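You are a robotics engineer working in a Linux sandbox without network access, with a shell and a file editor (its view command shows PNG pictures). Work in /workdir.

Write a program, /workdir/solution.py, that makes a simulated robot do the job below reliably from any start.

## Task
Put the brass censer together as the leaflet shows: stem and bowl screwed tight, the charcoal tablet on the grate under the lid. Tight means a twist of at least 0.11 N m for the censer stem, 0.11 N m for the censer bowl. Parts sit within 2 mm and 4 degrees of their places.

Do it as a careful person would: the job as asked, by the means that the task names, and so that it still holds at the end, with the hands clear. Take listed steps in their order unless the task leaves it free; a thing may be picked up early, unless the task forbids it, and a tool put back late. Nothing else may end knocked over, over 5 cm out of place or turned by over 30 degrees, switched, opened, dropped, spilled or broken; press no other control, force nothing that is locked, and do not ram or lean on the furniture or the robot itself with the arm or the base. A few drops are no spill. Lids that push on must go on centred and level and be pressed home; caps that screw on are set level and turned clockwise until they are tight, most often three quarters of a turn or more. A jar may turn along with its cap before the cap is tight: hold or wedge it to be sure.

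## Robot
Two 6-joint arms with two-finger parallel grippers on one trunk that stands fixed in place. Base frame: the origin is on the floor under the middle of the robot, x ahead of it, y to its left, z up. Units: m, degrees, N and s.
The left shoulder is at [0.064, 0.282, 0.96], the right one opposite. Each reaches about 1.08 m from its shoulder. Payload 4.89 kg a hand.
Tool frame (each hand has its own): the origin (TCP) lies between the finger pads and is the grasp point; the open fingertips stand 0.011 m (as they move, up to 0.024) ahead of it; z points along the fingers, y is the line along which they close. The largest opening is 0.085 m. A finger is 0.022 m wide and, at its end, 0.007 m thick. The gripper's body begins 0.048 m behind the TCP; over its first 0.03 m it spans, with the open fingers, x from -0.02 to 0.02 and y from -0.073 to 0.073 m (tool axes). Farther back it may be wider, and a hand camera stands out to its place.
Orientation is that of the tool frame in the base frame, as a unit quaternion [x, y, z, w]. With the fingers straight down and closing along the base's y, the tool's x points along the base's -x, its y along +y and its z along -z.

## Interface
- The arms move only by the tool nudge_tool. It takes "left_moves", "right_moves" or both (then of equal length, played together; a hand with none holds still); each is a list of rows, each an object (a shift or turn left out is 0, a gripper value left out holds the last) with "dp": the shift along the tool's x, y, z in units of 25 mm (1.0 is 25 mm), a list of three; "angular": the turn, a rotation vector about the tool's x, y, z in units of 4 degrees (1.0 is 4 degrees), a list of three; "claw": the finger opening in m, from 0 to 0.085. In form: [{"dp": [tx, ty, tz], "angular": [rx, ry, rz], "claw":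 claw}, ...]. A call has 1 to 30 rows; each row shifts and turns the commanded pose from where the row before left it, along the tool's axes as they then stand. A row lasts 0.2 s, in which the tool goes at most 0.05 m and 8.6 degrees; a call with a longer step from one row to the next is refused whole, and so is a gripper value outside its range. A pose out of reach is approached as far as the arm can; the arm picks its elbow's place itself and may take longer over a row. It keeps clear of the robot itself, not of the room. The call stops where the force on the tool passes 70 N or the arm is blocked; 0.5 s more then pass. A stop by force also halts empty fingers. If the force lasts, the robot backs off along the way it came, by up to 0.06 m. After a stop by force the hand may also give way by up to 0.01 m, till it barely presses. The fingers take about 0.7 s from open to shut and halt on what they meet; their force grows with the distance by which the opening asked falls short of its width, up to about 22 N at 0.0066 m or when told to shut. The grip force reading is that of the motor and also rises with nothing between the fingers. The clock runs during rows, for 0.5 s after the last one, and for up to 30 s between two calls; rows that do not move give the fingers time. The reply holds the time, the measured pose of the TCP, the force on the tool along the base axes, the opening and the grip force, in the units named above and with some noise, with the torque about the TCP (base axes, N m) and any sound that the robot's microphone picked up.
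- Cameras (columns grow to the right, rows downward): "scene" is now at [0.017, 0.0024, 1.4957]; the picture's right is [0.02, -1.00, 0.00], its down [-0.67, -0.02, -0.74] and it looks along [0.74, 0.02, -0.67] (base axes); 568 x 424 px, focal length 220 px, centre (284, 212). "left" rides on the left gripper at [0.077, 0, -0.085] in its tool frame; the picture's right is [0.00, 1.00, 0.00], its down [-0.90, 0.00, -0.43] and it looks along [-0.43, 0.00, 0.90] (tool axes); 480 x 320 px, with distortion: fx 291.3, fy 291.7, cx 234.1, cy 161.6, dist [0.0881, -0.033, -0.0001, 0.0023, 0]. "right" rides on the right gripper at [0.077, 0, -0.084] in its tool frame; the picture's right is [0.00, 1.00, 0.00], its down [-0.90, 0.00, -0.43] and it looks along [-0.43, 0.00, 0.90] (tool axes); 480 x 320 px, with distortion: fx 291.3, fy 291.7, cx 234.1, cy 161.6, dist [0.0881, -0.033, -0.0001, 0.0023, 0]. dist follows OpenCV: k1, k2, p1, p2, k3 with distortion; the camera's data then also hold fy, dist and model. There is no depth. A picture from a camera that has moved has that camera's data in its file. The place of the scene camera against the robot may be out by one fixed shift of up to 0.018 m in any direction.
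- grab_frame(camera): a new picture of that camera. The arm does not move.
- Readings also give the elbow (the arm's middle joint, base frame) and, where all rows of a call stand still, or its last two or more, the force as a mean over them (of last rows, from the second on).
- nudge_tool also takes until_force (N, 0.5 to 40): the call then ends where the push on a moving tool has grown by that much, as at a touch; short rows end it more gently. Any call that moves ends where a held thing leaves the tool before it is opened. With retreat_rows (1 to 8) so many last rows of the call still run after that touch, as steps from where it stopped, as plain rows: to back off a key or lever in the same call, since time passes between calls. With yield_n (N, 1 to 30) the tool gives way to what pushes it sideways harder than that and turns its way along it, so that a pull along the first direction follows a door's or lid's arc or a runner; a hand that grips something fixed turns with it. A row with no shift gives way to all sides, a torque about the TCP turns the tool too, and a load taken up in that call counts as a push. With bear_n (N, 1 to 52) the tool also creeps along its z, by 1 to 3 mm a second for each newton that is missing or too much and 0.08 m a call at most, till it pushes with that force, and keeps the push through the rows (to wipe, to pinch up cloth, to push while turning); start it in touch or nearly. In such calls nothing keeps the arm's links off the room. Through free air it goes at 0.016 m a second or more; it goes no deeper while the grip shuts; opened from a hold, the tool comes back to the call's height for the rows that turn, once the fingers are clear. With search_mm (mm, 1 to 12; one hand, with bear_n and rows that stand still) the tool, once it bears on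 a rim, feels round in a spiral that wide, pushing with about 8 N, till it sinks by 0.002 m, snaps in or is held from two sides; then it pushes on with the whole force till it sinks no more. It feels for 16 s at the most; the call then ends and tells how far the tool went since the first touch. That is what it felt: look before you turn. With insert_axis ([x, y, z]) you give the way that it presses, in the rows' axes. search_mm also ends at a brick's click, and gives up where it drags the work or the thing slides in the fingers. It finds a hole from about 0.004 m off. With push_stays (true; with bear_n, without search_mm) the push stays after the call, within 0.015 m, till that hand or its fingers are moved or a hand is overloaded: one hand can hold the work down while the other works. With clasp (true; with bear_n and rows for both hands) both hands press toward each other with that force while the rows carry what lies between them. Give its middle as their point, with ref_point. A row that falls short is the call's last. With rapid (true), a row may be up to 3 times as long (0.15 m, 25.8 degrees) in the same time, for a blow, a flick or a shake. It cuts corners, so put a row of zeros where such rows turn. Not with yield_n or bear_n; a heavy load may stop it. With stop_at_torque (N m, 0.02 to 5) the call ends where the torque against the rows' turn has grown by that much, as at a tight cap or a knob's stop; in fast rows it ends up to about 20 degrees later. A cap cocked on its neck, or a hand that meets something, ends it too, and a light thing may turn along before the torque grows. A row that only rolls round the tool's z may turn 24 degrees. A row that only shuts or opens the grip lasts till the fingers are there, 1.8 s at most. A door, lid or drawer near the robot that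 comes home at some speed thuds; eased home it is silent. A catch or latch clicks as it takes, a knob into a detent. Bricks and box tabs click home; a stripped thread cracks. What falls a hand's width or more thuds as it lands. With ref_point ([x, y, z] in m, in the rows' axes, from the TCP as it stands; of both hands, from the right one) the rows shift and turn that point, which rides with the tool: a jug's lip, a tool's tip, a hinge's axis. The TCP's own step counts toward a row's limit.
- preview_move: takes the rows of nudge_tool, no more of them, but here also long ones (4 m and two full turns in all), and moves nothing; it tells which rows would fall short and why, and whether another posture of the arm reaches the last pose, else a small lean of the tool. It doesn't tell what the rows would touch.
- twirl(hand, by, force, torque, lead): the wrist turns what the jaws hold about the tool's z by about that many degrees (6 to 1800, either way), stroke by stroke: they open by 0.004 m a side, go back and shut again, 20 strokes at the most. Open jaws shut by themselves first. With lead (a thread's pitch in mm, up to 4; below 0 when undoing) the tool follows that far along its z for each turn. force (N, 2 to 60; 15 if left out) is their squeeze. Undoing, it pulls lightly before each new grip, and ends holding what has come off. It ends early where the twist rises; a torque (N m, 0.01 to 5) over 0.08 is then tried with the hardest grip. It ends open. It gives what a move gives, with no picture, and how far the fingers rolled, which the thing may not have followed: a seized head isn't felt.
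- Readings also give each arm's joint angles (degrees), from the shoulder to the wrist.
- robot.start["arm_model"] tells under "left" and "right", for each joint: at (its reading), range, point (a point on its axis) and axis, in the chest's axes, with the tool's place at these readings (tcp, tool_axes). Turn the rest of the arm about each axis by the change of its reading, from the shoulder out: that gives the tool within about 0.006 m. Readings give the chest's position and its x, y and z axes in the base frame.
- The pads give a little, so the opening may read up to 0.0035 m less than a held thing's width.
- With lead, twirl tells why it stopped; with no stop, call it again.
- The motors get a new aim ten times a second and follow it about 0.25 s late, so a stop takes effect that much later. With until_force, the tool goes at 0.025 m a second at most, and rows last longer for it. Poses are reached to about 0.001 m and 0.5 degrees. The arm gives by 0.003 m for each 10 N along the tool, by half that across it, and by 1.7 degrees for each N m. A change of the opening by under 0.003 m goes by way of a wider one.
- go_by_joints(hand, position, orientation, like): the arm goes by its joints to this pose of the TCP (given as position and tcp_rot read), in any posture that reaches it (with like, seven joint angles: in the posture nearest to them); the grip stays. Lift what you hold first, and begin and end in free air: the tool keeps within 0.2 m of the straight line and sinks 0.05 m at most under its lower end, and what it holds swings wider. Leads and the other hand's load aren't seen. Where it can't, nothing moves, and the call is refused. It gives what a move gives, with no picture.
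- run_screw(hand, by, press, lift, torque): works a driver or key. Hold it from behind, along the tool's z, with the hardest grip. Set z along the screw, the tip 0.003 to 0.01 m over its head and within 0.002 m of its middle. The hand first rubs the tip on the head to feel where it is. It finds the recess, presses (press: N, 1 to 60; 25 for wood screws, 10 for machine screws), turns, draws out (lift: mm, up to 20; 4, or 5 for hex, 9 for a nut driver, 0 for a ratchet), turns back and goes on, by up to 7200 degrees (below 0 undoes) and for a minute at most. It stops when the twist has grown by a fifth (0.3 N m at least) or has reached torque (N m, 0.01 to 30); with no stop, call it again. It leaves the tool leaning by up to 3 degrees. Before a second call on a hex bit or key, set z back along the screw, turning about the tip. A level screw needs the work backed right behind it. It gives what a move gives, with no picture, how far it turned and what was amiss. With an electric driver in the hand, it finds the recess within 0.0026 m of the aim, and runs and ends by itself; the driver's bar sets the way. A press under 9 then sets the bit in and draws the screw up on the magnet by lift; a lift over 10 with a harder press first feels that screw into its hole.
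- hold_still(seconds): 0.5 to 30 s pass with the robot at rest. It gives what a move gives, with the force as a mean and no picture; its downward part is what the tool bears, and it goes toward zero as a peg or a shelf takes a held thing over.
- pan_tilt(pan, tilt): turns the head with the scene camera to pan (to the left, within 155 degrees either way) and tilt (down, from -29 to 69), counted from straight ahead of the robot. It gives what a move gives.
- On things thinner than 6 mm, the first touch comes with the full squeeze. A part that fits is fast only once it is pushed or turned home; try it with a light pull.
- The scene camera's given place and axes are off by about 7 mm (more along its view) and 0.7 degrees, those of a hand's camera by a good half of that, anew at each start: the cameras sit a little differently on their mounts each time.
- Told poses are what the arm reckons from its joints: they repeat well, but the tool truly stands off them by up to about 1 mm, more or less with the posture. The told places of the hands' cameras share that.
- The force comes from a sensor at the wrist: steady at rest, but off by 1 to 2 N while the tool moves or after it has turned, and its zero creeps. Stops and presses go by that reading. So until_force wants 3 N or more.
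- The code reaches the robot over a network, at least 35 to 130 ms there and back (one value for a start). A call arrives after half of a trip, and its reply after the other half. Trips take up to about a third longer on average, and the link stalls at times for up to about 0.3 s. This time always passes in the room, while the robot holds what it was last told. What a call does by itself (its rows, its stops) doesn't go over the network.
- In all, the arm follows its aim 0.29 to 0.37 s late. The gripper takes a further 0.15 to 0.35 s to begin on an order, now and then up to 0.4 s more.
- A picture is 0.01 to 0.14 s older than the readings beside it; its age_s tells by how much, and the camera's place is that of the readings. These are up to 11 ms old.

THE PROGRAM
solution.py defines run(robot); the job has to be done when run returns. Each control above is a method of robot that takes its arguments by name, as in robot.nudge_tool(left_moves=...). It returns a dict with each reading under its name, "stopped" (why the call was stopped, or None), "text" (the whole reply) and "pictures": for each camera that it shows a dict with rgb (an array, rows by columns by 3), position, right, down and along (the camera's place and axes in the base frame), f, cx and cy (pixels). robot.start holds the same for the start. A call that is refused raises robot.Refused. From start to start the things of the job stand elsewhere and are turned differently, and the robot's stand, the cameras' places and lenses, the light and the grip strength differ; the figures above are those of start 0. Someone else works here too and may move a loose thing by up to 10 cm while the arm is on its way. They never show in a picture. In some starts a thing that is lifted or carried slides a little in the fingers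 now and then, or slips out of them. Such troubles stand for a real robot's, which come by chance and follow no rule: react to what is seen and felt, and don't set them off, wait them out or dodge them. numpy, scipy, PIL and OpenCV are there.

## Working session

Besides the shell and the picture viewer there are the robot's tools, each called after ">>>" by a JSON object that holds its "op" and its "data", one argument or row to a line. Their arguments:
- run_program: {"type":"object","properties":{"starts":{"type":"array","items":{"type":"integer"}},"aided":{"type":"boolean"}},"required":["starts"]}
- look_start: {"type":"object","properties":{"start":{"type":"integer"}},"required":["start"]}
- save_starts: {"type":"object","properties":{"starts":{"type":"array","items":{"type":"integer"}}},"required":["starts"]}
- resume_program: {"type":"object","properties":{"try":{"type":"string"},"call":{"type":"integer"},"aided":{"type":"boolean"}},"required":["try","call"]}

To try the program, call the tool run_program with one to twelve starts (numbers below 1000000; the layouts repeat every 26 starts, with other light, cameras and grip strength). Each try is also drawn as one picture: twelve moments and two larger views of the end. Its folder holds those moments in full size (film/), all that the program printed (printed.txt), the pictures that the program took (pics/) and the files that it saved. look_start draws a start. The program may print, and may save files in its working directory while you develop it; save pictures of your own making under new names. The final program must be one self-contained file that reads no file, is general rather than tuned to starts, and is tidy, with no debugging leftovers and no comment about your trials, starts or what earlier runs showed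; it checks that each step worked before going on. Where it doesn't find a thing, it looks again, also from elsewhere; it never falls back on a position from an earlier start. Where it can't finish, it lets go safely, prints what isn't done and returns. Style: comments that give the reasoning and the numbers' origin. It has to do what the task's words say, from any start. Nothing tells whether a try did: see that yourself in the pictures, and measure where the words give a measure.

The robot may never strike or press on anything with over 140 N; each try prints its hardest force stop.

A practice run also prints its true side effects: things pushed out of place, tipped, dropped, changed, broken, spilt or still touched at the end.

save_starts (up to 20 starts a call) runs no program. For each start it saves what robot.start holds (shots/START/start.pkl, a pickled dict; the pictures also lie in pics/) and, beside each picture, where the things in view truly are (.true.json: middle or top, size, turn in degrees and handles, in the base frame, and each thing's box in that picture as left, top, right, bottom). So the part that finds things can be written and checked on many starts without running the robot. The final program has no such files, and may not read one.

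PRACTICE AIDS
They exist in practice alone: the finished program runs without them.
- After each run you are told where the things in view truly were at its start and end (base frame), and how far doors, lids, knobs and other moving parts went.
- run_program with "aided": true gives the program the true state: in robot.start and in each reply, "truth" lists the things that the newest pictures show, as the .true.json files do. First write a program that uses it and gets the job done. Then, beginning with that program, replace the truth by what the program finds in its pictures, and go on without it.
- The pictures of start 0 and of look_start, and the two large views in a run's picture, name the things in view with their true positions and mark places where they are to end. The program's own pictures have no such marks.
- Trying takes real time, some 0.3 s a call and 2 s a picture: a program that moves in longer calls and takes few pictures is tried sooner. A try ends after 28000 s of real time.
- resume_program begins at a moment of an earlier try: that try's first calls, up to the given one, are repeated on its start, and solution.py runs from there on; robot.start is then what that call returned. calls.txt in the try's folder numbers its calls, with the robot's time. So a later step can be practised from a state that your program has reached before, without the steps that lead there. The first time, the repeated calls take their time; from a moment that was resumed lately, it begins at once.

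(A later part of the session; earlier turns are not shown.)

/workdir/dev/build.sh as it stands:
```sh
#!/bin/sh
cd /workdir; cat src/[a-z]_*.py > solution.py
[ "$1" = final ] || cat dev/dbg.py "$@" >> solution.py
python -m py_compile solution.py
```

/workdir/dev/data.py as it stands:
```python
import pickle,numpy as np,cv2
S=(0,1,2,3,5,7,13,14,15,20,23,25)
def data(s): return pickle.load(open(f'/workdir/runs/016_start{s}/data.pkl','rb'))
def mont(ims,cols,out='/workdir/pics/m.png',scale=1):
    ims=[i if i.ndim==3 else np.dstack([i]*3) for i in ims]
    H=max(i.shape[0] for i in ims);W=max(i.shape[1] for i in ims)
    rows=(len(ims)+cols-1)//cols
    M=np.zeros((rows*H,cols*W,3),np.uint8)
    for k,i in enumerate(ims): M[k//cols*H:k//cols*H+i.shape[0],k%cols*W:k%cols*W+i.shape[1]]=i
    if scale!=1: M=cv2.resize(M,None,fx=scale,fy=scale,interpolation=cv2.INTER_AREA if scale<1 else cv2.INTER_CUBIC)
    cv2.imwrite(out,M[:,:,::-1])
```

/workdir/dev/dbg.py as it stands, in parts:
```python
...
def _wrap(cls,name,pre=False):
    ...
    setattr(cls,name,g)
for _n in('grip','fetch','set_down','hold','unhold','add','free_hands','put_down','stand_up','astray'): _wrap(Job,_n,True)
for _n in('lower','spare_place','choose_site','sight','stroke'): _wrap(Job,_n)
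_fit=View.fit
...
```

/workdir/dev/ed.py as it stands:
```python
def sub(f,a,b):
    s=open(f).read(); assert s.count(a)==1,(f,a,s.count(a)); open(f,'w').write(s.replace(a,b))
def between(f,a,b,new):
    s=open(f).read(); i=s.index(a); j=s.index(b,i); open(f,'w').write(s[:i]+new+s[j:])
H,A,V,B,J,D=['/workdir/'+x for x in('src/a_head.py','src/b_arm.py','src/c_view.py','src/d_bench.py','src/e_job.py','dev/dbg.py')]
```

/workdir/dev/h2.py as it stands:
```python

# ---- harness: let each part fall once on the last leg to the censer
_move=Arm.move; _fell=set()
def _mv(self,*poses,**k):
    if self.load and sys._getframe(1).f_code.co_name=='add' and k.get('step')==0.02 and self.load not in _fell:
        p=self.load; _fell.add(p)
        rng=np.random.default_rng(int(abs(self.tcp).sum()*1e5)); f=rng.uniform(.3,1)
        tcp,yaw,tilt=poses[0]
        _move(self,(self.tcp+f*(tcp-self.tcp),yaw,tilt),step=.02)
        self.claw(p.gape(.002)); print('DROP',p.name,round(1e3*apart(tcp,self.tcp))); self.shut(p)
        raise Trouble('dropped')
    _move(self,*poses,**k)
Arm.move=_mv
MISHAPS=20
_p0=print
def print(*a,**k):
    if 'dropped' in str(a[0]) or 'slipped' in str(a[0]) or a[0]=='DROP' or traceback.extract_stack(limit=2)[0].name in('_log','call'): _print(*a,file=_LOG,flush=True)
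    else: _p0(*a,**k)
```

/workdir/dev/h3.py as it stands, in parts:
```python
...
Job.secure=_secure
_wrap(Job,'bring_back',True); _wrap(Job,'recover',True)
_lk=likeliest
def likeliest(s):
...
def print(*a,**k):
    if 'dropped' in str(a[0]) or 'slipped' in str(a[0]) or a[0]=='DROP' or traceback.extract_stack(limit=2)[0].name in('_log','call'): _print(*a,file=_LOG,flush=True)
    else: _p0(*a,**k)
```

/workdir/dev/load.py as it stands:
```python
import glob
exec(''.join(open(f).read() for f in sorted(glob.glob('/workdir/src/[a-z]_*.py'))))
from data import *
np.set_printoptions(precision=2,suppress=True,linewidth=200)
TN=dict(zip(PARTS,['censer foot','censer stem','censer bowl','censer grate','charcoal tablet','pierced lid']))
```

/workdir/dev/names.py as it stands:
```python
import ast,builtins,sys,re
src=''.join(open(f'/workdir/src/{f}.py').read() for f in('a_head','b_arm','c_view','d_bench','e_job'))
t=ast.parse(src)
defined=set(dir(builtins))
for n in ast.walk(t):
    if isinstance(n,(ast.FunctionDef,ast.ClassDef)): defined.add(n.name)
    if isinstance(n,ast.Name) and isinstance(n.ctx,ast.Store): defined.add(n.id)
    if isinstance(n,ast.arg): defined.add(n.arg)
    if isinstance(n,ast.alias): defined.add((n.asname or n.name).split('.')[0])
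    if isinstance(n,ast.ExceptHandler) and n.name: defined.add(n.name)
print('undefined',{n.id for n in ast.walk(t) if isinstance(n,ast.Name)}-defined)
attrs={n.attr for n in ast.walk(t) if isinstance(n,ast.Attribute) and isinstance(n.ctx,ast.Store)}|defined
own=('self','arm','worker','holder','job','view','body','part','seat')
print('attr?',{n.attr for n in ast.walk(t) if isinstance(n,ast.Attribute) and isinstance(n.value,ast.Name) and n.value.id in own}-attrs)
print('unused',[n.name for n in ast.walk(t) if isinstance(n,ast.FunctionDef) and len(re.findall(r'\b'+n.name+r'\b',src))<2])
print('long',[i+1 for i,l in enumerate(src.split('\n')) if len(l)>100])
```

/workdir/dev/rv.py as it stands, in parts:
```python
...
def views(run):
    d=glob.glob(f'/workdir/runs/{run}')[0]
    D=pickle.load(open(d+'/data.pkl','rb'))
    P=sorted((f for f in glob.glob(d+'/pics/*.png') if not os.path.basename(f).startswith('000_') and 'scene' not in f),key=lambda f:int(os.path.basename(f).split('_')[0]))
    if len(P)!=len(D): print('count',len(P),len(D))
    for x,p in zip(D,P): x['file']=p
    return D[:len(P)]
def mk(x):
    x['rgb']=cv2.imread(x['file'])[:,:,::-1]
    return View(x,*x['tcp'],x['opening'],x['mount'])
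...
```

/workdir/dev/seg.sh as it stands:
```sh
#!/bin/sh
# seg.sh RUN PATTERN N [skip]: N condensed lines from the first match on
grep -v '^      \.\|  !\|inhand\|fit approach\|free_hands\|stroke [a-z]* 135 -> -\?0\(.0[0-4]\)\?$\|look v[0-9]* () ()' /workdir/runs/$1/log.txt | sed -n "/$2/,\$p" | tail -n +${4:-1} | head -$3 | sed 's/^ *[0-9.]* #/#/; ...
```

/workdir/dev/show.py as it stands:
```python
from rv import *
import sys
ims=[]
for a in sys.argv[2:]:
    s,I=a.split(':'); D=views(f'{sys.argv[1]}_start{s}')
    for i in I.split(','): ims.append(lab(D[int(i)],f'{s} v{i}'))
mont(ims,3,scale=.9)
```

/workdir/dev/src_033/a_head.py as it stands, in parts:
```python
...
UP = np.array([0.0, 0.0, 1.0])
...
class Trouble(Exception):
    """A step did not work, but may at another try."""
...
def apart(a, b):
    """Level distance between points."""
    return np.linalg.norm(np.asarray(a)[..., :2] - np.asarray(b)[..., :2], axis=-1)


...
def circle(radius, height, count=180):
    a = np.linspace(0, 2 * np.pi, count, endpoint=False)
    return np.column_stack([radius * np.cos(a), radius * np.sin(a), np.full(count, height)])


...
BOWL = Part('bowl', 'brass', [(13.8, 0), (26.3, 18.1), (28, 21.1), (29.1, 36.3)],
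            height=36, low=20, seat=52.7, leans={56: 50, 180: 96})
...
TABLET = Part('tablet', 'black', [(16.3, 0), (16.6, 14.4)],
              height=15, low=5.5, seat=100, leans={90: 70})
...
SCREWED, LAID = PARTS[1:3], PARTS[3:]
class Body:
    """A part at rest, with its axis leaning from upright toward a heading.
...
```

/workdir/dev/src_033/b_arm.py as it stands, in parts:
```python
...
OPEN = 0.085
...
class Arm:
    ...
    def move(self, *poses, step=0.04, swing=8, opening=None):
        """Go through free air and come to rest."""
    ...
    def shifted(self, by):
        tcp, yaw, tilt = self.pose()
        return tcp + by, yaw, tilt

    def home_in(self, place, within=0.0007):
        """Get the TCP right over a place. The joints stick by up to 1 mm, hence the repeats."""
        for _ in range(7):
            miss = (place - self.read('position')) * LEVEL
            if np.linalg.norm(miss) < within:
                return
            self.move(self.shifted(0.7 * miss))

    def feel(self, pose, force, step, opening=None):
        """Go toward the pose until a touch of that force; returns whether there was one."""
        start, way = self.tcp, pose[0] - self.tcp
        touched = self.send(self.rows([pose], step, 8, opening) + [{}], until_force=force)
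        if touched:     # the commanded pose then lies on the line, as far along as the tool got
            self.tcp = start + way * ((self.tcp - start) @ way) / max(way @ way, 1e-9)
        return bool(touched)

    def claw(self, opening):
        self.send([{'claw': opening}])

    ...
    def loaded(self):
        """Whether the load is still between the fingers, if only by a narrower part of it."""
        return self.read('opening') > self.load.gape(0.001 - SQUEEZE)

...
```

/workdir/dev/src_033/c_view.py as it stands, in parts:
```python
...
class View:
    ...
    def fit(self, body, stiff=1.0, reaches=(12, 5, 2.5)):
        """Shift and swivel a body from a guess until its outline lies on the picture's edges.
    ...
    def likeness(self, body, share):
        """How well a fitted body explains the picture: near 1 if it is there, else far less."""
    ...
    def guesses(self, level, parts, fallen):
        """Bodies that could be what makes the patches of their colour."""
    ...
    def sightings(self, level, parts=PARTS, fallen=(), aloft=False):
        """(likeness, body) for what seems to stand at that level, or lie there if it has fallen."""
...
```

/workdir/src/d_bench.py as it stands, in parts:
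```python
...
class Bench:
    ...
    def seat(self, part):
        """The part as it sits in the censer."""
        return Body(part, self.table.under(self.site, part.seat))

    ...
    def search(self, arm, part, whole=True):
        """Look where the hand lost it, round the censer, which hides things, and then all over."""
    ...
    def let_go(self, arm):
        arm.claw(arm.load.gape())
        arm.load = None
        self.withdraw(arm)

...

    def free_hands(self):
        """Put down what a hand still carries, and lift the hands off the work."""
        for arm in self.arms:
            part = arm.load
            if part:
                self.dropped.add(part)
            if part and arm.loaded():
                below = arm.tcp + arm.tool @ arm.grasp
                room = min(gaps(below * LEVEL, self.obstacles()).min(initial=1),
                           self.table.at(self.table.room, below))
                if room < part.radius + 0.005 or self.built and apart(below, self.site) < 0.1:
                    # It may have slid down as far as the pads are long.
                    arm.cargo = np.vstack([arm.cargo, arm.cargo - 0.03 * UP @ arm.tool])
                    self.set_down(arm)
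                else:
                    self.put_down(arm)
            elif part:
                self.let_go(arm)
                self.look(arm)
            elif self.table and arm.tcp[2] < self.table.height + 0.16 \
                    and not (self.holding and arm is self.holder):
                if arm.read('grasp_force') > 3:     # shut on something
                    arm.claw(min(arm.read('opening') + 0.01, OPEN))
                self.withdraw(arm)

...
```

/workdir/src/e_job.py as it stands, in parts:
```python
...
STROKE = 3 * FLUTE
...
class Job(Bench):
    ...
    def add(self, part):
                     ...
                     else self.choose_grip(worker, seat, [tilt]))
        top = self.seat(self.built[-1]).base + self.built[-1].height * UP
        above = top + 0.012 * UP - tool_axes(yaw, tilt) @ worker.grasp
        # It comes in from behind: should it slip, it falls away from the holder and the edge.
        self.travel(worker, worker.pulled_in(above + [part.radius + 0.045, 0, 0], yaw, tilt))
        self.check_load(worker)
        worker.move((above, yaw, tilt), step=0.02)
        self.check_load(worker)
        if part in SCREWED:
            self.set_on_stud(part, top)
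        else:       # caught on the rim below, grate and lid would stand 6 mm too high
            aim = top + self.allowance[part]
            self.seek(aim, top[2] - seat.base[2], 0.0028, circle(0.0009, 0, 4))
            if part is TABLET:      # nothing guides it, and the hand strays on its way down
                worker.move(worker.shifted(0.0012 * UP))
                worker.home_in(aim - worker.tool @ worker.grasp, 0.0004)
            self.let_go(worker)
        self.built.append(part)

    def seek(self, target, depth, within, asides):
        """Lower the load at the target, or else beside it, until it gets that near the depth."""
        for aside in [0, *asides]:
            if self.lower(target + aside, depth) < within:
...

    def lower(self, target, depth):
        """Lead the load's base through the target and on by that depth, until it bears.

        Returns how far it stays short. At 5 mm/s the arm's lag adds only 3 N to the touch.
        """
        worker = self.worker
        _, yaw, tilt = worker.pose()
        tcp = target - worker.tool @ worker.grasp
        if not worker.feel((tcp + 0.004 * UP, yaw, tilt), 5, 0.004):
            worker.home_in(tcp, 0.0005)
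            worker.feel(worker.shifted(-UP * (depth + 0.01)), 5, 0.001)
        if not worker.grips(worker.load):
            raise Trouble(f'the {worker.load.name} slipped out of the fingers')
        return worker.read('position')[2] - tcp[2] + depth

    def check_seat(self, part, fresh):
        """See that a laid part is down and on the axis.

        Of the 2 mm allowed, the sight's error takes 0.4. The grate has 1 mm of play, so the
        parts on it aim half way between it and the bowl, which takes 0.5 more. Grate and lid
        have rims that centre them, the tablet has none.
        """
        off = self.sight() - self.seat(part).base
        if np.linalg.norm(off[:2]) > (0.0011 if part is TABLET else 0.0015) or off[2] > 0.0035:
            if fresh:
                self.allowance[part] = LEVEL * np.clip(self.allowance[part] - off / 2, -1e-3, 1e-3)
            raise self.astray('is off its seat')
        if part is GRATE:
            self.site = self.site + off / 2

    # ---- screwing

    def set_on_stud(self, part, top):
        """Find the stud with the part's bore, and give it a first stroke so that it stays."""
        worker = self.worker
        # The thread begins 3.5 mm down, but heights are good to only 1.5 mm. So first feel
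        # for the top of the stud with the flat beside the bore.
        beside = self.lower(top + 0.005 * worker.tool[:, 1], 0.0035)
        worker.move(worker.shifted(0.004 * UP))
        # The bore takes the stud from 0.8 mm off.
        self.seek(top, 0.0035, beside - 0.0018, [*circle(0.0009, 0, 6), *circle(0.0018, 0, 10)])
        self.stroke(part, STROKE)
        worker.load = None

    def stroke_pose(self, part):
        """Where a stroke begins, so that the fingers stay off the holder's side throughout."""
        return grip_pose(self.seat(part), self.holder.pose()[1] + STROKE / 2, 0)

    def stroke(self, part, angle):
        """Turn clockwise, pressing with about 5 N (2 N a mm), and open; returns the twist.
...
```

```bash
cd /workdir/dev && python show.py 035 51:32,33,36 54:38,39,57 && python -c "
from PIL import Image; print(Image.open('/workdir/pics/m.png').size)"; cat rv.py v19.py
```

```text
(1296, 576)
from load import *
import os
def views(run):
    d=glob.glob(f'/workdir/runs/{run}')[0]
    D=pickle.load(open(d+'/data.pkl','rb'))
    P=sorted((f for f in glob.glob(d+'/pics/*.png') if not os.path.basename(f).startswith('000_') and 'scene' not in f),key=lambda f:int(os.path.basename(f).split('_')[0]))
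    if len(P)!=len(D): print('count',len(P),len(D))
    for x,p in zip(D,P): x['file']=p
    return D[:len(P)]
def mk(x):
    x['rgb']=cv2.imread(x['file'])[:,:,::-1]
    return View(x,*x['tcp'],x['opening'],x['mount'])
def over(v,p,b,K=2.5,t='',N=320):
    u=v.project(b+[0,0,p.height/2]); M=np.array([[K,0,N/2-K*u[0]],[0,K,N/2-K*u[1]]]); im=cv2.warpAffine(v.rgb.astype(np.uint8),M,(N,N),flags=cv2.INTER_CUBIC)
    px=v.project(b+p.points); px=px[(px@NORMALS.T).argmax(0)]; e,ok=v.edges(px,p.colour,4)
    for q in px: cv2.circle(im,tuple(np.round(K*q+M[:,2]).astype(int)),1,(0,255,0),-1)
    for q in e[ok]: cv2.circle(im,tuple(np.round(K*q+M[:,2]).astype(int)),1,(255,0,0),-1)
    cv2.putText(im,t,(2,12),0,.45,(0,255,0)); return im
def lab(x,t):
    im=cv2.imread(x['file'])[:,:,::-1].copy(); cv2.putText(im,t,(2,14),0,.5,(0,255,0)); return im

def ov(v,bodies,K=2.5,t='',N=400):
    u=v.project(bodies[0].middle); M=np.array([[K,0,N/2-K*u[0]],[0,K,N/2-K*u[1]]]); im=cv2.warpAffine(v.rgb.astype(np.uint8),M,(N,N),flags=cv2.INTER_CUBIC)
    for b,c in zip(bodies,[(0,255,0),(0,128,255),(255,0,255)]):
        px=v.project(b.points); px=px[(px@NORMALS.T).argmax(0)]
        for q in px: cv2.circle(im,tuple(np.round(K*q+M[:,2]).astype(int)),1,c,-1)
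        if b is bodies[0]:
            e,ok=v.edges(px,b.part.colour,8)
            for q in e[ok]: cv2.circle(im,tuple(np.round(K*q+M[:,2]).astype(int)),1,(255,0,0),-1)
    cv2.putText(im,t,(2,12),0,.45,(0,255,0)); return im
def tb(x,p):
    c=np.array(x['truth'][TN[p]]['centre']); b=c-[0,0,p.height/2]
    if abs(b[2]-.74)<.0015: b[2]=.74
    return Body(p,b)
# aloft sightings in the sight views
from rv import *
R={}
for d in sorted(glob.glob('/workdir/runs/030_*')):
    D=views(d.split('/')[-1]); import re
    n={}
    for i,name in re.findall(r'fit sight v(\d+) (\w+)',open(d+'/log.txt').read()):
        n[name]=n.get(name,0)+1
        if n[name]>2: continue
        p=[p for p in PARTS if p.name==name][0]; x=D[int(i)]; v=mk(x)
        f=[s for s in v.sightings(.74+p.seat+.003,[p],[p],True) if apart(s[1].base,v.tcp)<1.5*p.radius]
        b=likeliest(f).get(p); R.setdefault(name,[]).append('-' if not b else 'L%d'%b.lean if b.lean else '%d'%(apart(b.base,v.tcp)*1e3))
for k,a in R.items(): print(k,*a)
D=views('030_start26')
for i in (36,38,46,49,50,53,56):
    v=mk(D[i]); print(i,[(round(l,2),b.part.name,b.lean,int(b.heading)) for l,b in sorted(v.sightings(.7413,PARTS,[BOWL]),key=lambda s:-s[0]) if b.part in(BOWL,LID)][:4])
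```

View /workdir/pics/m.png

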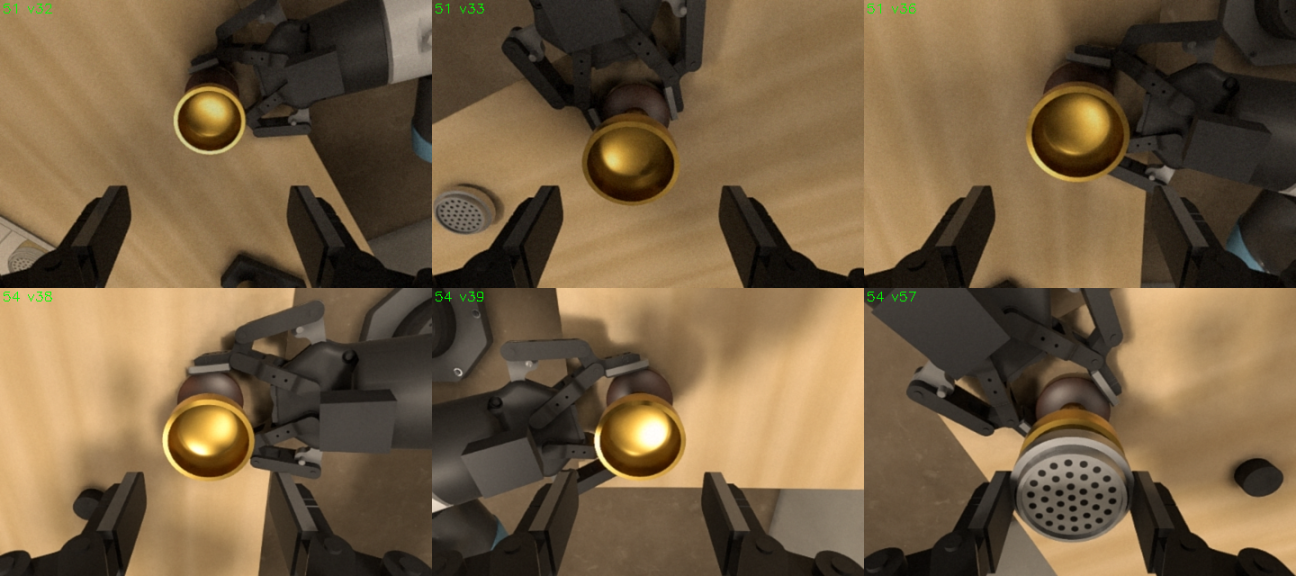

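```bash
cd /workdir && sh dev/seg.sh 035_start54 'check_load v36' 26 2| cut -c1-90; grep 'truth' runs/035_start54/log.txt | tail -5 | cut -c1-90;  grep -c . runs/035_start54/calls.txt; sed -n '240,246p' runs/035_start54/calls.txt | cut -c1-160; for r in 031 033 035; do grep -h 'fit sight v[0-9]* bowl' runs/${r}_*/log.txt | sed 's/.*d \[//; s/\].*//' | awk -F, '{printf "%s", $3} END{print ""}'; done
```

```text
#174 fit check_load v37 bowl[732.7, -39.9, 812.4] d [0.1, 0.1, 0.0] 0.9024
#179 lower [727.6, -39.7, 800.4] 0.0035 -> 0.009094
#187 lower [732.5, -40.7, 800.4] 0.0035 -> 0.006594
#229 stroke bowl 30 -> 0.02
#233 stroke bowl 20 -> 0.01
#237 stroke bowl 20 -> 0.08
#241 stroke bowl 8 -> 0.14
#245 stroke bowl 8 -> 0.19
#247 fit sight v38 bowl[732.5, -40.7, 792.9] d [-0.1, -0.3, 4.1] 0.9167
#249 fit sight v39 bowl[732.5, -40.7, 792.9] d [-0.2, -1.0, 3.8] 0.9
#249 sight -> [732.3, -41.4, 796.9]
#249 >> add grate 
#252 look v40 (grate[993.2, -18.6, 740.3]) ()
#252 >> grip left grate[993.2, -18.6, 740.3] 
#254 fit grip v41 grate[993.2, -18.6, 740.3] d [-0.2, 0.2, -0.5] 0.9
#258 fit check_load v42 grate[988.2, -16.3, 759.7] d [-1.0, 2.3, -0.0] 0.375
Trying again: the grate slipped in the fingers.
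#261 look v43 (grate[989.8, -18.2, 740.2]) ()
#261 >> recover grate 
#261 >> add grate 
#263 look v44 (grate[989.9, -18.2, 740.0]) ()
#263 >> grip left grate[989.9, -18.2, 739.9] 
#265 fit grip v45 grate[989.9, -18.2, 739.9] d [-0.9, 0.4, -0.2] 0.7833
#269 fit check_load v46 grate[989.6, -18.3, 759.2] d [0.2, 0.1, -0.0] 0.42
Trying again: the grate slipped in the fingers.
#269 >> put_down left 
  37.1 #18    truth censer foot [0.812, -0.023, 0.753] -97 0
 661.4 #343    truth censer grate [0.732, -0.041, 0.851] -81 0
695
240 489.2 s nudge_tool
241 490.8 s nudge_tool
242 492.1 s nudge_tool
243 493.5 s nudge_tool
244 496.6 s nudge_tool
245 498.2 s nudge_tool
246 501.8 s nudge_tool
 0.7 0.4 0.1 0.2 0.2 0.4 0.1 -0.1 1.0 -0.1 0.3 0.4 0.4 0.4 0.4 -0.1 0.4 0.7 0.0 0.1 0.7 0.1 0.6 0.5
 -0.1 -0.2 0.2 -0.1 -0.0 0.0 0.3 0.4 0.5 0.4 0.0 -0.1 0.0 0.0 -0.1 0.1 0.2 0.2 0.2 -0.0 0.0 0.0 0.0 0.0 0.0 0.0 0.0 0.0 0.0 0.0 0.0 0.0 0.0
 0.6 0.1 -0.1 0.1 -0.2 -0.2 -0.2 4.1 3.8 0.6 0.6 0.8 0.5 0.1 2.1 1.5 0.3 0.6 0.8 0.3 -0.1 0.4 0.2 0.0 0.3 0.2 0.2
```

```bash
cd /workdir/dev && cat load.py | head -12; cat > v20.py <<'EOF'
from rv import *
D=views('035_start51')
for i in (32,33,34,35,36,38,39):
    v=mk(D[i]); lv=.7407+BOWL.seat+.003
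    s=v.sightings(lv,[BOWL],[BOWL],True)
    print(i,[(round(l,2),b.lean) for l,b in sorted(s,key=lambda s:-s[0])][:3],end=' | up: ')
    for g in v.guesses(lv,[BOWL],[]):
        b,sh=v.fit(g); print(np.round((g.base-[.685,.089,lv])*1e3),np.round((b.base-[.685,.089,lv])*1e3,1),round(sh,2),round(v.likeness(b,sh),2),end=';')
    b,sh=v.fit(Body(BOWL,np.array([.685,.089,lv]))); print(' seat',np.round((b.base-[.685,.089,lv])*1e3,1),round(sh,2))
EOF
python v20.py; cd ..; sh dev/seg.sh 035_start51 'DROP stem' 24 | cut -c1-90; grep 'truth' runs/035_start51/log.txt | tail -4 | cut -c1-90
```

```text
import glob
exec(''.join(open(f).read() for f in sorted(glob.glob('/workdir/src/[a-z]_*.py'))))
from data import *
np.set_printoptions(precision=2,suppress=True,linewidth=200)
TN=dict(zip(PARTS,['censer foot','censer stem','censer bowl','censer grate','charcoal tablet','pierced lid']))
32 [(np.float64(0.58), 56), (np.float64(0.55), 56), (np.float64(0.55), 56)] | up: [6. 7. 0.] [5.7 3.8 0.8] 0.38 0.38; seat [3.8 0.9 0.9] 0.33
33 [(np.float64(0.53), 56), (np.float64(0.48), 56), (np.float64(0.47), 56)] | up: [12. -8.  0.] [ 9.2 -2.9  1.3] 0.32 0.32; seat [ 5.2 -1.4  1.5] 0.2
34 [(np.float64(0.42), 56), (np.float64(0.42), 56)] | up: [ 5. -3.  0.] [ 5.2 -0.6  1.2] 0.3 0.3; seat [ 5.  -0.3  1.2] 0.33
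35 [(np.float64(0.65), 56), (np.float64(0.53), 56), (np.float64(0.5), 56)] | up: [ 7. 12.  0.] [1.9 9.4 1.1] 0.35 0.35; seat [2.3 3.6 1.1] 0.23
36 [(np.float64(0.48), 56), (np.float64(0.48), 56), (np.float64(0.45), 56)] | up: [ 1. 10.  0.] [3.  3.4 1.3] 0.33 0.33; seat [2.9 3.4 1.3] 0.33
38 [(np.float64(0.47), 56), (np.float64(0.47), 56), (np.float64(0.45), 56)] | up: [ 1. -2.  0.] [ 1.2 -9.4  0.6] 0.27 0.27; seat [ 1.9 -0.9  0.5] 0.32
39 [(np.float64(0.53), 56), (np.float64(0.5), 56), (np.float64(0.45), 56)] | up: [-11. -20.   0.] [-10.8 -15.6   0.6] 0.37 0.37; seat [ -2.6 -11.1   0.4] 0.27
DROP stem 0.1
Trying again: dropped.
#68 >> set_down right 
#68 spare_place right 7.017e-15 None None -> [780.0, -40.0, 739.7]
Trying again: the stem slipped from the grip.
#72 look v21 (stem[685.1, 91.4, 760.8]) ()
#72 >> recover stem 
#117 stroke stem 30 -> 0.03
#121 stroke stem 20 -> 0.02
#125 stroke stem 20 -> 0.07
#129 stroke stem 8 -> 0.08
#133 stroke stem 8 -> 0.07
#137 stroke stem 8 -> 0.11
#141 stroke stem 8 -> 0.18
#143 fit sight v22 stem[685.3, 90.2, 757.4] d [-1.3, 1.7, 2.0] 0.7167
#145 fit sight v23 stem[685.3, 90.2, 757.4] d [-0.8, -1.9, 1.7] 0.7667
#145 sight -> [684.2, 90.1, 759.3]
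#145 >> add bowl 
#147 look v24 (bowl[880.4, -80.5, 740.4]) ()
#147 >> grip right bowl[880.3, -80.5, 740.7] 
#149 fit grip v25 bowl[880.3, -80.5, 740.7] d [0.4, 0.1, -0.5] 0.9833
#155 fit check_load v26 bowl[881.0, -80.7, 763.0] d [-0.2, -0.2, -0.0] 0.9762
Trying again: the bowl slipped from the grip.
#159 look v27 (bowl[847.3, -32.3, 740.7]) ()
 366.7 #182    truth censer stem [0.685, 0.09, 0.792] 71 1
 511.7 #250    truth censer foot [0.684, 0.087, 0.777] 71 6
 622.5 #300    truth censer stem [0.682, 0.085, 0.803] 70 7
```

```bash
cd /workdir && cat > /tmp/e2.py <<'EOF'
import sys; sys.path.insert(0,'/workdir/dev')
from ed import *
sub(B,"""            if part and arm.loaded():
""","""            if part and arm.loaded() and not self.caught(arm):
""")
sub(B,"""    def free_hands(self):""","""    def caught(self, arm):
        \"\"\"Whether the load has slid into its thread, and so holds against a light pull.\"\"\"
        return (arm.load in SCREWED and self.holding and apart(arm.tcp, self.site) < 0.005
                and arm.feel(arm.shifted(0.008 * UP), 5, 0.001))

    def free_hands(self):""")
between(J,"""        if part in SCREWED:
            self.set_on_stud(part, top)""","    def lower(self","""        if part in SCREWED:
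            self.set_on_stud(part, top)
        else:
            self.lay_on(part, top)

    def seek(self, target, depth, within, asides):
        \"\"\"Lower the load at the target, or else beside it; whether it got that near the depth.\"\"\"
        for aside in [0, *asides]:
            if self.lower(target + aside, depth) < within:
                return True
            self.worker.move(self.worker.shifted(0.004 * UP))
        return False

""")
sub(J,"""    def check_seat(self, part, fresh):""","""    # ---- grate, tablet and lid

    def lay_on(self, part, top):
        \"\"\"Lower a part to its seat. Caught on the rim below, grate and lid stay 6 mm short.\"\"\"
        worker, aim = self.worker, top + self.allowance[part]
        if not self.seek(aim, top[2] - self.seat(part).base[2], 0.0028, circle(0.0009, 0, 4)):
            self.holder.claw(OPEN)      # the censer may have shifted in its grip: it will hold anew
            raise Trouble(f'the {part.name} does not go down to its seat')
        if part is TABLET:      # nothing guides it, and the hand strays on its way down
            worker.move(worker.shifted(0.0012 * UP))
            worker.home_in(aim - worker.tool @ worker.grasp, 0.0004)
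        self.built.append(part)
        self.let_go(worker)

    def check_seat(self, part, fresh):""")
between(J,"""        # The bore takes the stud from 0.8 mm off.""","    def stroke_pose","""        asides = [*circle(0.0009, 0, 6), *circle(0.0018, 0, 10)]    # it goes in from 0.8 mm off
        if not self.seek(top, 0.0035, beside - 0.0018, asides):
            raise Trouble(f'the {part.name} does not find its stud')
        worker.load = None
        self.built.append(part)
        self.stroke(part, STROKE)

""")
sub(J,"    # ---- screwing","    # ---- stem and bowl")
sub(D,"'lower','spare_place'","'caught','lower','spare_place'")
sub(D,"'stand_up','astray'","'stand_up','astray','bring_back'")
sub('/workdir/dev/h3.py',"_wrap(Job,'bring_back',True); _wrap(Job,'recover',True)\n","")
EOF
python /tmp/e2.py && sh dev/build.sh final && python dev/names.py; sh dev/build.sh dev/h3.py; sh dev/seg.sh 035_start60 'did not arrive' 3; grep -B12 'did not arrive' runs/035_start60/log.txt | grep -v '^      \.' | cut -c1-130 | tail -8
```

```text
undefined set()
attr? set()
unused ['run']
long []
Trying again: the right arm did not arrive: stopped in row 18 (right hand): the held thing left the tool; the commanded 
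#50 >> put_down right 
#54 look v16 (bowl[708.2, 121.9, 741.6] L56 H187) ()
  87.8 #44 >> grip right bowl[733.4, 116.0, 741.6] L56 H268 
  91.7 #46   fit grip v15 bowl[733.4, 116.0, 741.6] L56 H268 d [-0.1, 0.6, -0.3] 1
  96.0 #49    inhand bowl [-7.2, 0.6, 1.3] 52
  96.0 #49 >> set_down right {swing:-50}
  96.0 #49 spare_place right -25 None None -> [720.0, 140.0, 741.6]
 100.2 #50    ! {stopped:stopped in row 18 (right hand): the held thing left the tool; the commanded}
 100.2 #50    inhand bowl [-5.2, -1.8, 23.5] 53
Trying again: the right arm did not arrive: stopped in row 18 (right hand): the held thing left the tool; the commanded pose is no
```

>>> {"op": "run_program", "data": {
  "starts": [51,54,62,63,65,66,67,68],
  "aided": true
}}

```text
start 51: the program ran to its end; ended at 1353 s after 616 calls; force stops 0; side effects: none; picture: runs/036_start51/film.png
truly, at the start (base frame, m): censer foot middle [0.685, -0.022, 0.752], turned 58.0 degrees; censer grate middle [0.705, -0.126, 0.75], turned 4.0 degrees; charcoal tablet middle [0.831, -0.159, 0.747], turned 0.0 degrees; pierced lid middle [0.951, -0.174, 0.767], turned -135.0 degrees; censer stem middle [0.808, -0.031, 0.761], turned 3.0 degrees; censer bowl middle [0.925, -0.051, 0.758], turned 13.0 degrees; long tape strip middle [0.755, 0.455, 0.827], its own corners [[0.756, 0.471, 0.845], [0.74, 0.462, 0.845], [0.753, 0.44, 0.809], [0.769, 0.449, 0.809]], 69% lying open; tape holder middle [0.786, 0.401, 0.791], turned -150.0 degrees
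truly, at the end (base frame, m): censer foot middle [0.689, 0.09, 0.752], turned 66.0 degrees; pierced lid middle [0.689, 0.09, 0.865], turned 40.0 degrees; censer stem middle [0.689, 0.09, 0.779], turned 44.0 degrees; censer bowl middle [0.689, 0.09, 0.811], turned 170.0 degrees; tape holder middle [0.786, 0.401, 0.791], turned -150.0 degrees
Trying again: the bowl is not to be seen on the censer.
Trying again: the tablet is off its seat.
Trying again: the grate is off its seat.
The censer is together.

start 54: the program ran to its end; ended at 1145 s after 519 calls; force stops 0; side effects: none; picture: runs/036_start54/film.png
truly, at the start (base frame, m): censer foot middle [0.794, -0.045, 0.752], turned -99.0 degrees; censer grate middle [0.993, -0.019, 0.75], turned 24.0 degrees; charcoal tablet middle [0.864, 0.083, 0.747], turned 33.0 degrees; pierced lid middle [1.043, 0.151, 0.767], turned 90.0 degrees; censer stem middle [0.755, 0.135, 0.761], turned 163.0 degrees; censer bowl middle [0.917, 0.241, 0.758], turned 84.0 degrees; long tape strip middle [0.805, 0.605, 0.827], its own corners [[0.806, 0.621, 0.845], [0.79, 0.612, 0.845], [0.803, 0.59, 0.809], [0.819, 0.599, 0.809]], 69% lying open; tape holder middle [0.836, 0.551, 0.791], turned -150.0 degrees
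truly, at the end (base frame, m): censer foot middle [0.739, -0.041, 0.752], turned -100.0 degrees; censer grate middle [0.739, -0.041, 0.833], turned 31.0 degrees; charcoal tablet middle [0.739, -0.042, 0.848], turned 22.0 degrees; pierced lid middle [0.738, -0.041, 0.865], turned -2.0 degrees; censer stem middle [0.739, -0.041, 0.779], turned 83.0 degrees; censer bowl middle [0.739, -0.041, 0.811], turned 147.0 degrees; long tape strip middle [0.805, 0.605, 0.827], its own corners [[0.806, 0.621, 0.845], [0.79, 0.612, 0.845], [0.803, 0.59, 0.809], [0.819, 0.599, 0.809]], 69% lying open
The censer is together.

start 62: the program ran to its end; ended at 1464 s after 660 calls; force stops 0; side effects: none; picture: runs/036_start62/film.png
truly, at the start (base frame, m): censer foot middle [0.705, 0.08, 0.752], turned 66.0 degrees; censer grate middle [0.809, 0.11, 0.75], turned -102.0 degrees; charcoal tablet middle [0.842, 0.204, 0.747], turned -123.0 degrees; pierced lid middle [0.858, -0.002, 0.767], turned -123.0 degrees; censer stem middle [0.927, 0.243, 0.761], turned -30.0 degrees; censer bowl middle [0.968, 0.077, 0.758], turned 87.0 degrees; long tape strip middle [0.755, 0.605, 0.827], its own corners [[0.756, 0.621, 0.845], [0.74, 0.612, 0.845], [0.753, 0.59, 0.809], [0.769, 0.599, 0.809]], 69% lying open; tape holder middle [0.786, 0.551, 0.791], turned -150.0 degrees; cellophane sheet middle [0.75, 0.8, 0.74], its own corners [[0.675, 0.895, 0.74], [0.675, 0.705, 0.74], [0.825, 0.705, 0.74], [0.825, 0.895, 0.74]], 100% lying open
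truly, at the end (base frame, m): censer foot middle [0.686, -0.011, 0.752], turned 59.0 degrees; censer grate middle [0.686, -0.011, 0.833], turned -68.0 degrees; charcoal tablet middle [0.686, -0.011, 0.848], turned 169.0 degrees; pierced lid middle [0.686, -0.011, 0.865], turned -174.0 degrees; censer stem middle [0.686, -0.011, 0.779], turned 123.0 degrees; censer bowl middle [0.686, -0.011, 0.811], turned -149.0 degrees; tape holder middle [0.786, 0.551, 0.791], turned -150.0 degrees
Trying again: the fingers met something on their way to the stem.
Trying again: the stem is not to be seen on the censer.
Trying again: the bowl is not to be seen on the censer.
Trying again: the tablet is off its seat.
Trying again: the tablet is off its seat.
Trying again: the tablet is off its seat.
The censer is together.

start 63: the program ran to its end; ended at 1027 s after 467 calls; force stops 0; side effects: none; picture: runs/036_start63/film.png
truly, at the start (base frame, m): censer foot middle [0.703, -0.005, 0.752], turned -84.0 degrees; censer grate middle [0.744, -0.131, 0.75], turned -96.0 degrees; charcoal tablet middle [0.692, -0.214, 0.747], turned 98.0 degrees; pierced lid middle [0.901, -0.026, 0.767], turned 98.0 degrees; censer stem middle [0.821, -0.053, 0.761], turned 151.0 degrees; censer bowl middle [0.776, 0.096, 0.758], turned -157.0 degrees; long tape strip middle [0.755, 0.455, 0.827], its own corners [[0.756, 0.471, 0.845], [0.74, 0.462, 0.845], [0.753, 0.44, 0.809], [0.769, 0.449, 0.809]], 69% lying open; tape holder middle [0.786, 0.401, 0.791], turned -150.0 degrees
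truly, at the end (base frame, m): censer foot middle [0.685, -0.013, 0.752], turned -86.0 degrees; pierced lid middle [0.684, -0.013, 0.865], turned -151.0 degrees; censer stem middle [0.685, -0.013, 0.779], turned -180.0 degrees; censer bowl middle [0.685, -0.013, 0.811], turned -122.0 degrees; long tape strip middle [0.755, 0.455, 0.827], its own corners [[0.756, 0.471, 0.845], [0.74, 0.462, 0.845], [0.753, 0.44, 0.809], [0.769, 0.449, 0.809]], 69% lying open; tape holder middle [0.786, 0.401, 0.791], turned -150.0 degrees
Trying again: the grate is not to be seen on the censer.
Trying again: the tablet is off its seat.
The censer is together.

start 65: the program ran to its end; ended at 867 s after 417 calls; force stops 0; side effects: none; picture: runs/036_start65/film.png
truly, at the start (base frame, m): censer foot middle [0.885, -0.183, 0.752], turned -2.0 degrees; censer grate middle [0.827, -0.068, 0.75], turned -62.0 degrees; charcoal tablet middle [0.806, -0.248, 0.747], turned 13.0 degrees; pierced lid middle [0.931, -0.043, 0.767], turned 76.0 degrees; censer stem middle [0.709, -0.202, 0.761], turned -158.0 degrees; censer bowl middle [0.7, -0.067, 0.758], turned -162.0 degrees
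truly, at the end (base frame, m): censer foot middle [0.687, 0.107, 0.752], turned 18.0 degrees; censer grate middle [0.687, 0.107, 0.833], turned -9.0 degrees; pierced lid middle [0.687, 0.108, 0.865], turned -136.0 degrees; censer stem middle [0.687, 0.107, 0.779], turned -103.0 degrees; censer bowl middle [0.687, 0.107, 0.811], turned -133.0 degrees; tape holder middle [0.786, 0.401, 0.791], turned -150.0 degrees
The censer is together.

start 66: the program ran to its end; ended at 1225 s after 531 calls; force stops 0; side effects: none; picture: runs/036_start66/film.png
truly, at the start (base frame, m): censer foot middle [0.766, -0.037, 0.752], turned 35.0 degrees; censer grate middle [0.805, 0.168, 0.75], turned -168.0 degrees; charcoal tablet middle [0.623, -0.128, 0.747], turned 7.0 degrees; pierced lid middle [0.778, -0.192, 0.767], turned -97.0 degrees; censer stem middle [0.895, -0.102, 0.761], turned -37.0 degrees; censer bowl middle [0.643, -0.026, 0.758], turned 51.0 degrees
truly, at the end (base frame, m): censer foot middle [0.639, 0.142, 0.752], turned 49.0 degrees; censer grate middle [0.638, 0.141, 0.833], turned 16.0 degrees; pierced lid middle [0.639, 0.142, 0.865], turned -69.0 degrees; censer stem middle [0.639, 0.142, 0.779], turned 1.0 degrees; censer bowl middle [0.639, 0.142, 0.811], turned 95.0 degrees; tape holder middle [0.736, 0.451, 0.791], turned -150.0 degrees
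Trying again: the bowl is not to be seen on the censer.
Trying again: the tablet is off its seat.
The censer is together.

start 67: the program ran to its end; ended at 1311 s after 571 calls; force stops 0; side effects: none; picture: runs/036_start67/film.png
truly, at the start (base frame, m): censer foot middle [0.942, 0.323, 0.752], turned 161.0 degrees; censer grate middle [0.767, -0.131, 0.75], turned 48.0 degrees; charcoal tablet middle [0.895, 0.075, 0.747], turned -81.0 degrees; pierced lid middle [0.887, 0.175, 0.767], turned -156.0 degrees; censer stem middle [0.772, 0.072, 0.761], turned 174.0 degrees; censer bowl middle [0.77, 0.194, 0.758], turned 77.0 degrees; long tape strip middle [0.805, 0.555, 0.827], its own corners [[0.806, 0.571, 0.845], [0.79, 0.562, 0.845], [0.803, 0.54, 0.809], [0.819, 0.549, 0.809]], 69% lying open; tape holder middle [0.836, 0.501, 0.791], turned -150.0 degrees
truly, at the end (base frame, m): censer foot middle [0.74, -0.01, 0.752], turned 134.0 degrees; censer grate middle [0.739, -0.009, 0.833], turned 116.0 degrees; charcoal tablet middle [0.74, -0.009, 0.848], turned -90.0 degrees; pierced lid middle [0.74, -0.009, 0.865], turned 175.0 degrees; censer stem middle [0.74, -0.01, 0.779], turned -26.0 degrees; censer bowl middle [0.74, -0.01, 0.811], turned 149.0 degrees
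Trying again: the fingers met something on their way to the grate.
Trying again: the grate is not to be seen on the censer.
The censer is together.

start 68: the program ran to its end; ended at 1180 s after 506 calls; force stops 0; side effects: none; picture: runs/036_start68/film.png
truly, at the start (base frame, m): censer foot middle [0.804, -0.091, 0.752], turned -90.0 degrees; censer grate middle [0.933, -0.165, 0.75], turned -73.0 degrees; charcoal tablet middle [0.775, 0.011, 0.747], turned 22.0 degrees; pierced lid middle [0.734, 0.124, 0.767], turned -39.0 degrees; censer stem middle [0.963, -0.015, 0.761], turned -19.0 degrees; censer bowl middle [0.875, 0.078, 0.758], turned 67.0 degrees
truly, at the end (base frame, m): censer foot middle [0.731, -0.161, 0.752], turned -92.0 degrees; charcoal tablet middle [0.731, -0.161, 0.848], turned 11.0 degrees; pierced lid middle [0.73, -0.161, 0.865], turned -59.0 degrees; censer stem middle [0.731, -0.161, 0.779], turned 20.0 degrees; censer bowl middle [0.731, -0.161, 0.811], turned 42.0 degrees
Trying again: the stem is not to be seen on the censer.
The censer is together.
```

```bash
cd /workdir && cp -r src dev/src_036 && cat > dev/t5.py <<'EOF'
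# last sighted offsets (mm) of grate, tablet, lid from the bowl / from the grate, in runs without a re-hold after the bowl
import re,glob,sys,numpy as np
R=[]
for run in sys.argv[1:]:
  for d in sorted(glob.glob(f'/workdir/runs/{run}_*')):
    last={}; name=None; ok=True
    for l in open(d+'/log.txt'):
        m=re.search(r'fit sight v\d+ (\w+)',l)
        if m: name=m[1]
        m=re.search(r'\d sight -> (\[.*\])',l)
        if m and name: last[name]=np.array(eval(m[1]))[:2]; ok=ok or name=='bowl'
        if '>> hold' in l: ok=False
    if ok and 'lid' in last:
        n=lambda a,b: np.linalg.norm(last[a]-last[b])
        R.append([n('grate','bowl'),n('tablet','bowl'),n('tablet','grate'),n('lid','bowl'),n('lid','grate')])
R=np.array(R); print(len(R),'g-b t-b t-g l-b l-g'); print('median',np.median(R,0).round(2)); print('top3\n',np.sort(R,0)[-3:].round(2))
EOF
python dev/t5.py 029 030 031 032 033 035 036; grep 'sight ->\|>> hold\|>> add' runs/033_start48/log.txt | tail -12 | cut -c1-70; sh dev/build.sh dev/h2.py
```

```text
40 g-b t-b t-g l-b l-g
median [0.63 0.59 0.61 0.56 0.66]
top3
 [[0.99 1.42 1.02 1.14 1.08]
 [1.   1.43 1.08 1.22 1.21]
 [1.25 1.55 1.22 1.43 1.4 ]]
 846.2 #418 >> hold 
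 887.4 #430 sight -> [735.7, 230.4, 823.9]
 926.5 #452 sight -> [735.5, 230.3, 840.4]
 926.5 #452 >> add lid 
1053.8 #507 sight -> [742.2, 230.5, 840.4]
1093.8 #528 sight -> [736.8, 230.1, 823.4]
1093.8 #528 >> add tablet 
1093.8 #528 >> hold 
1135.1 #540 sight -> [736.5, 231.1, 823.7]
1173.8 #561 sight -> [736.4, 230.8, 840.6]
1173.8 #561 >> add lid 
1220.2 #586 sight -> [737.2, 231.8, 837.0]
```

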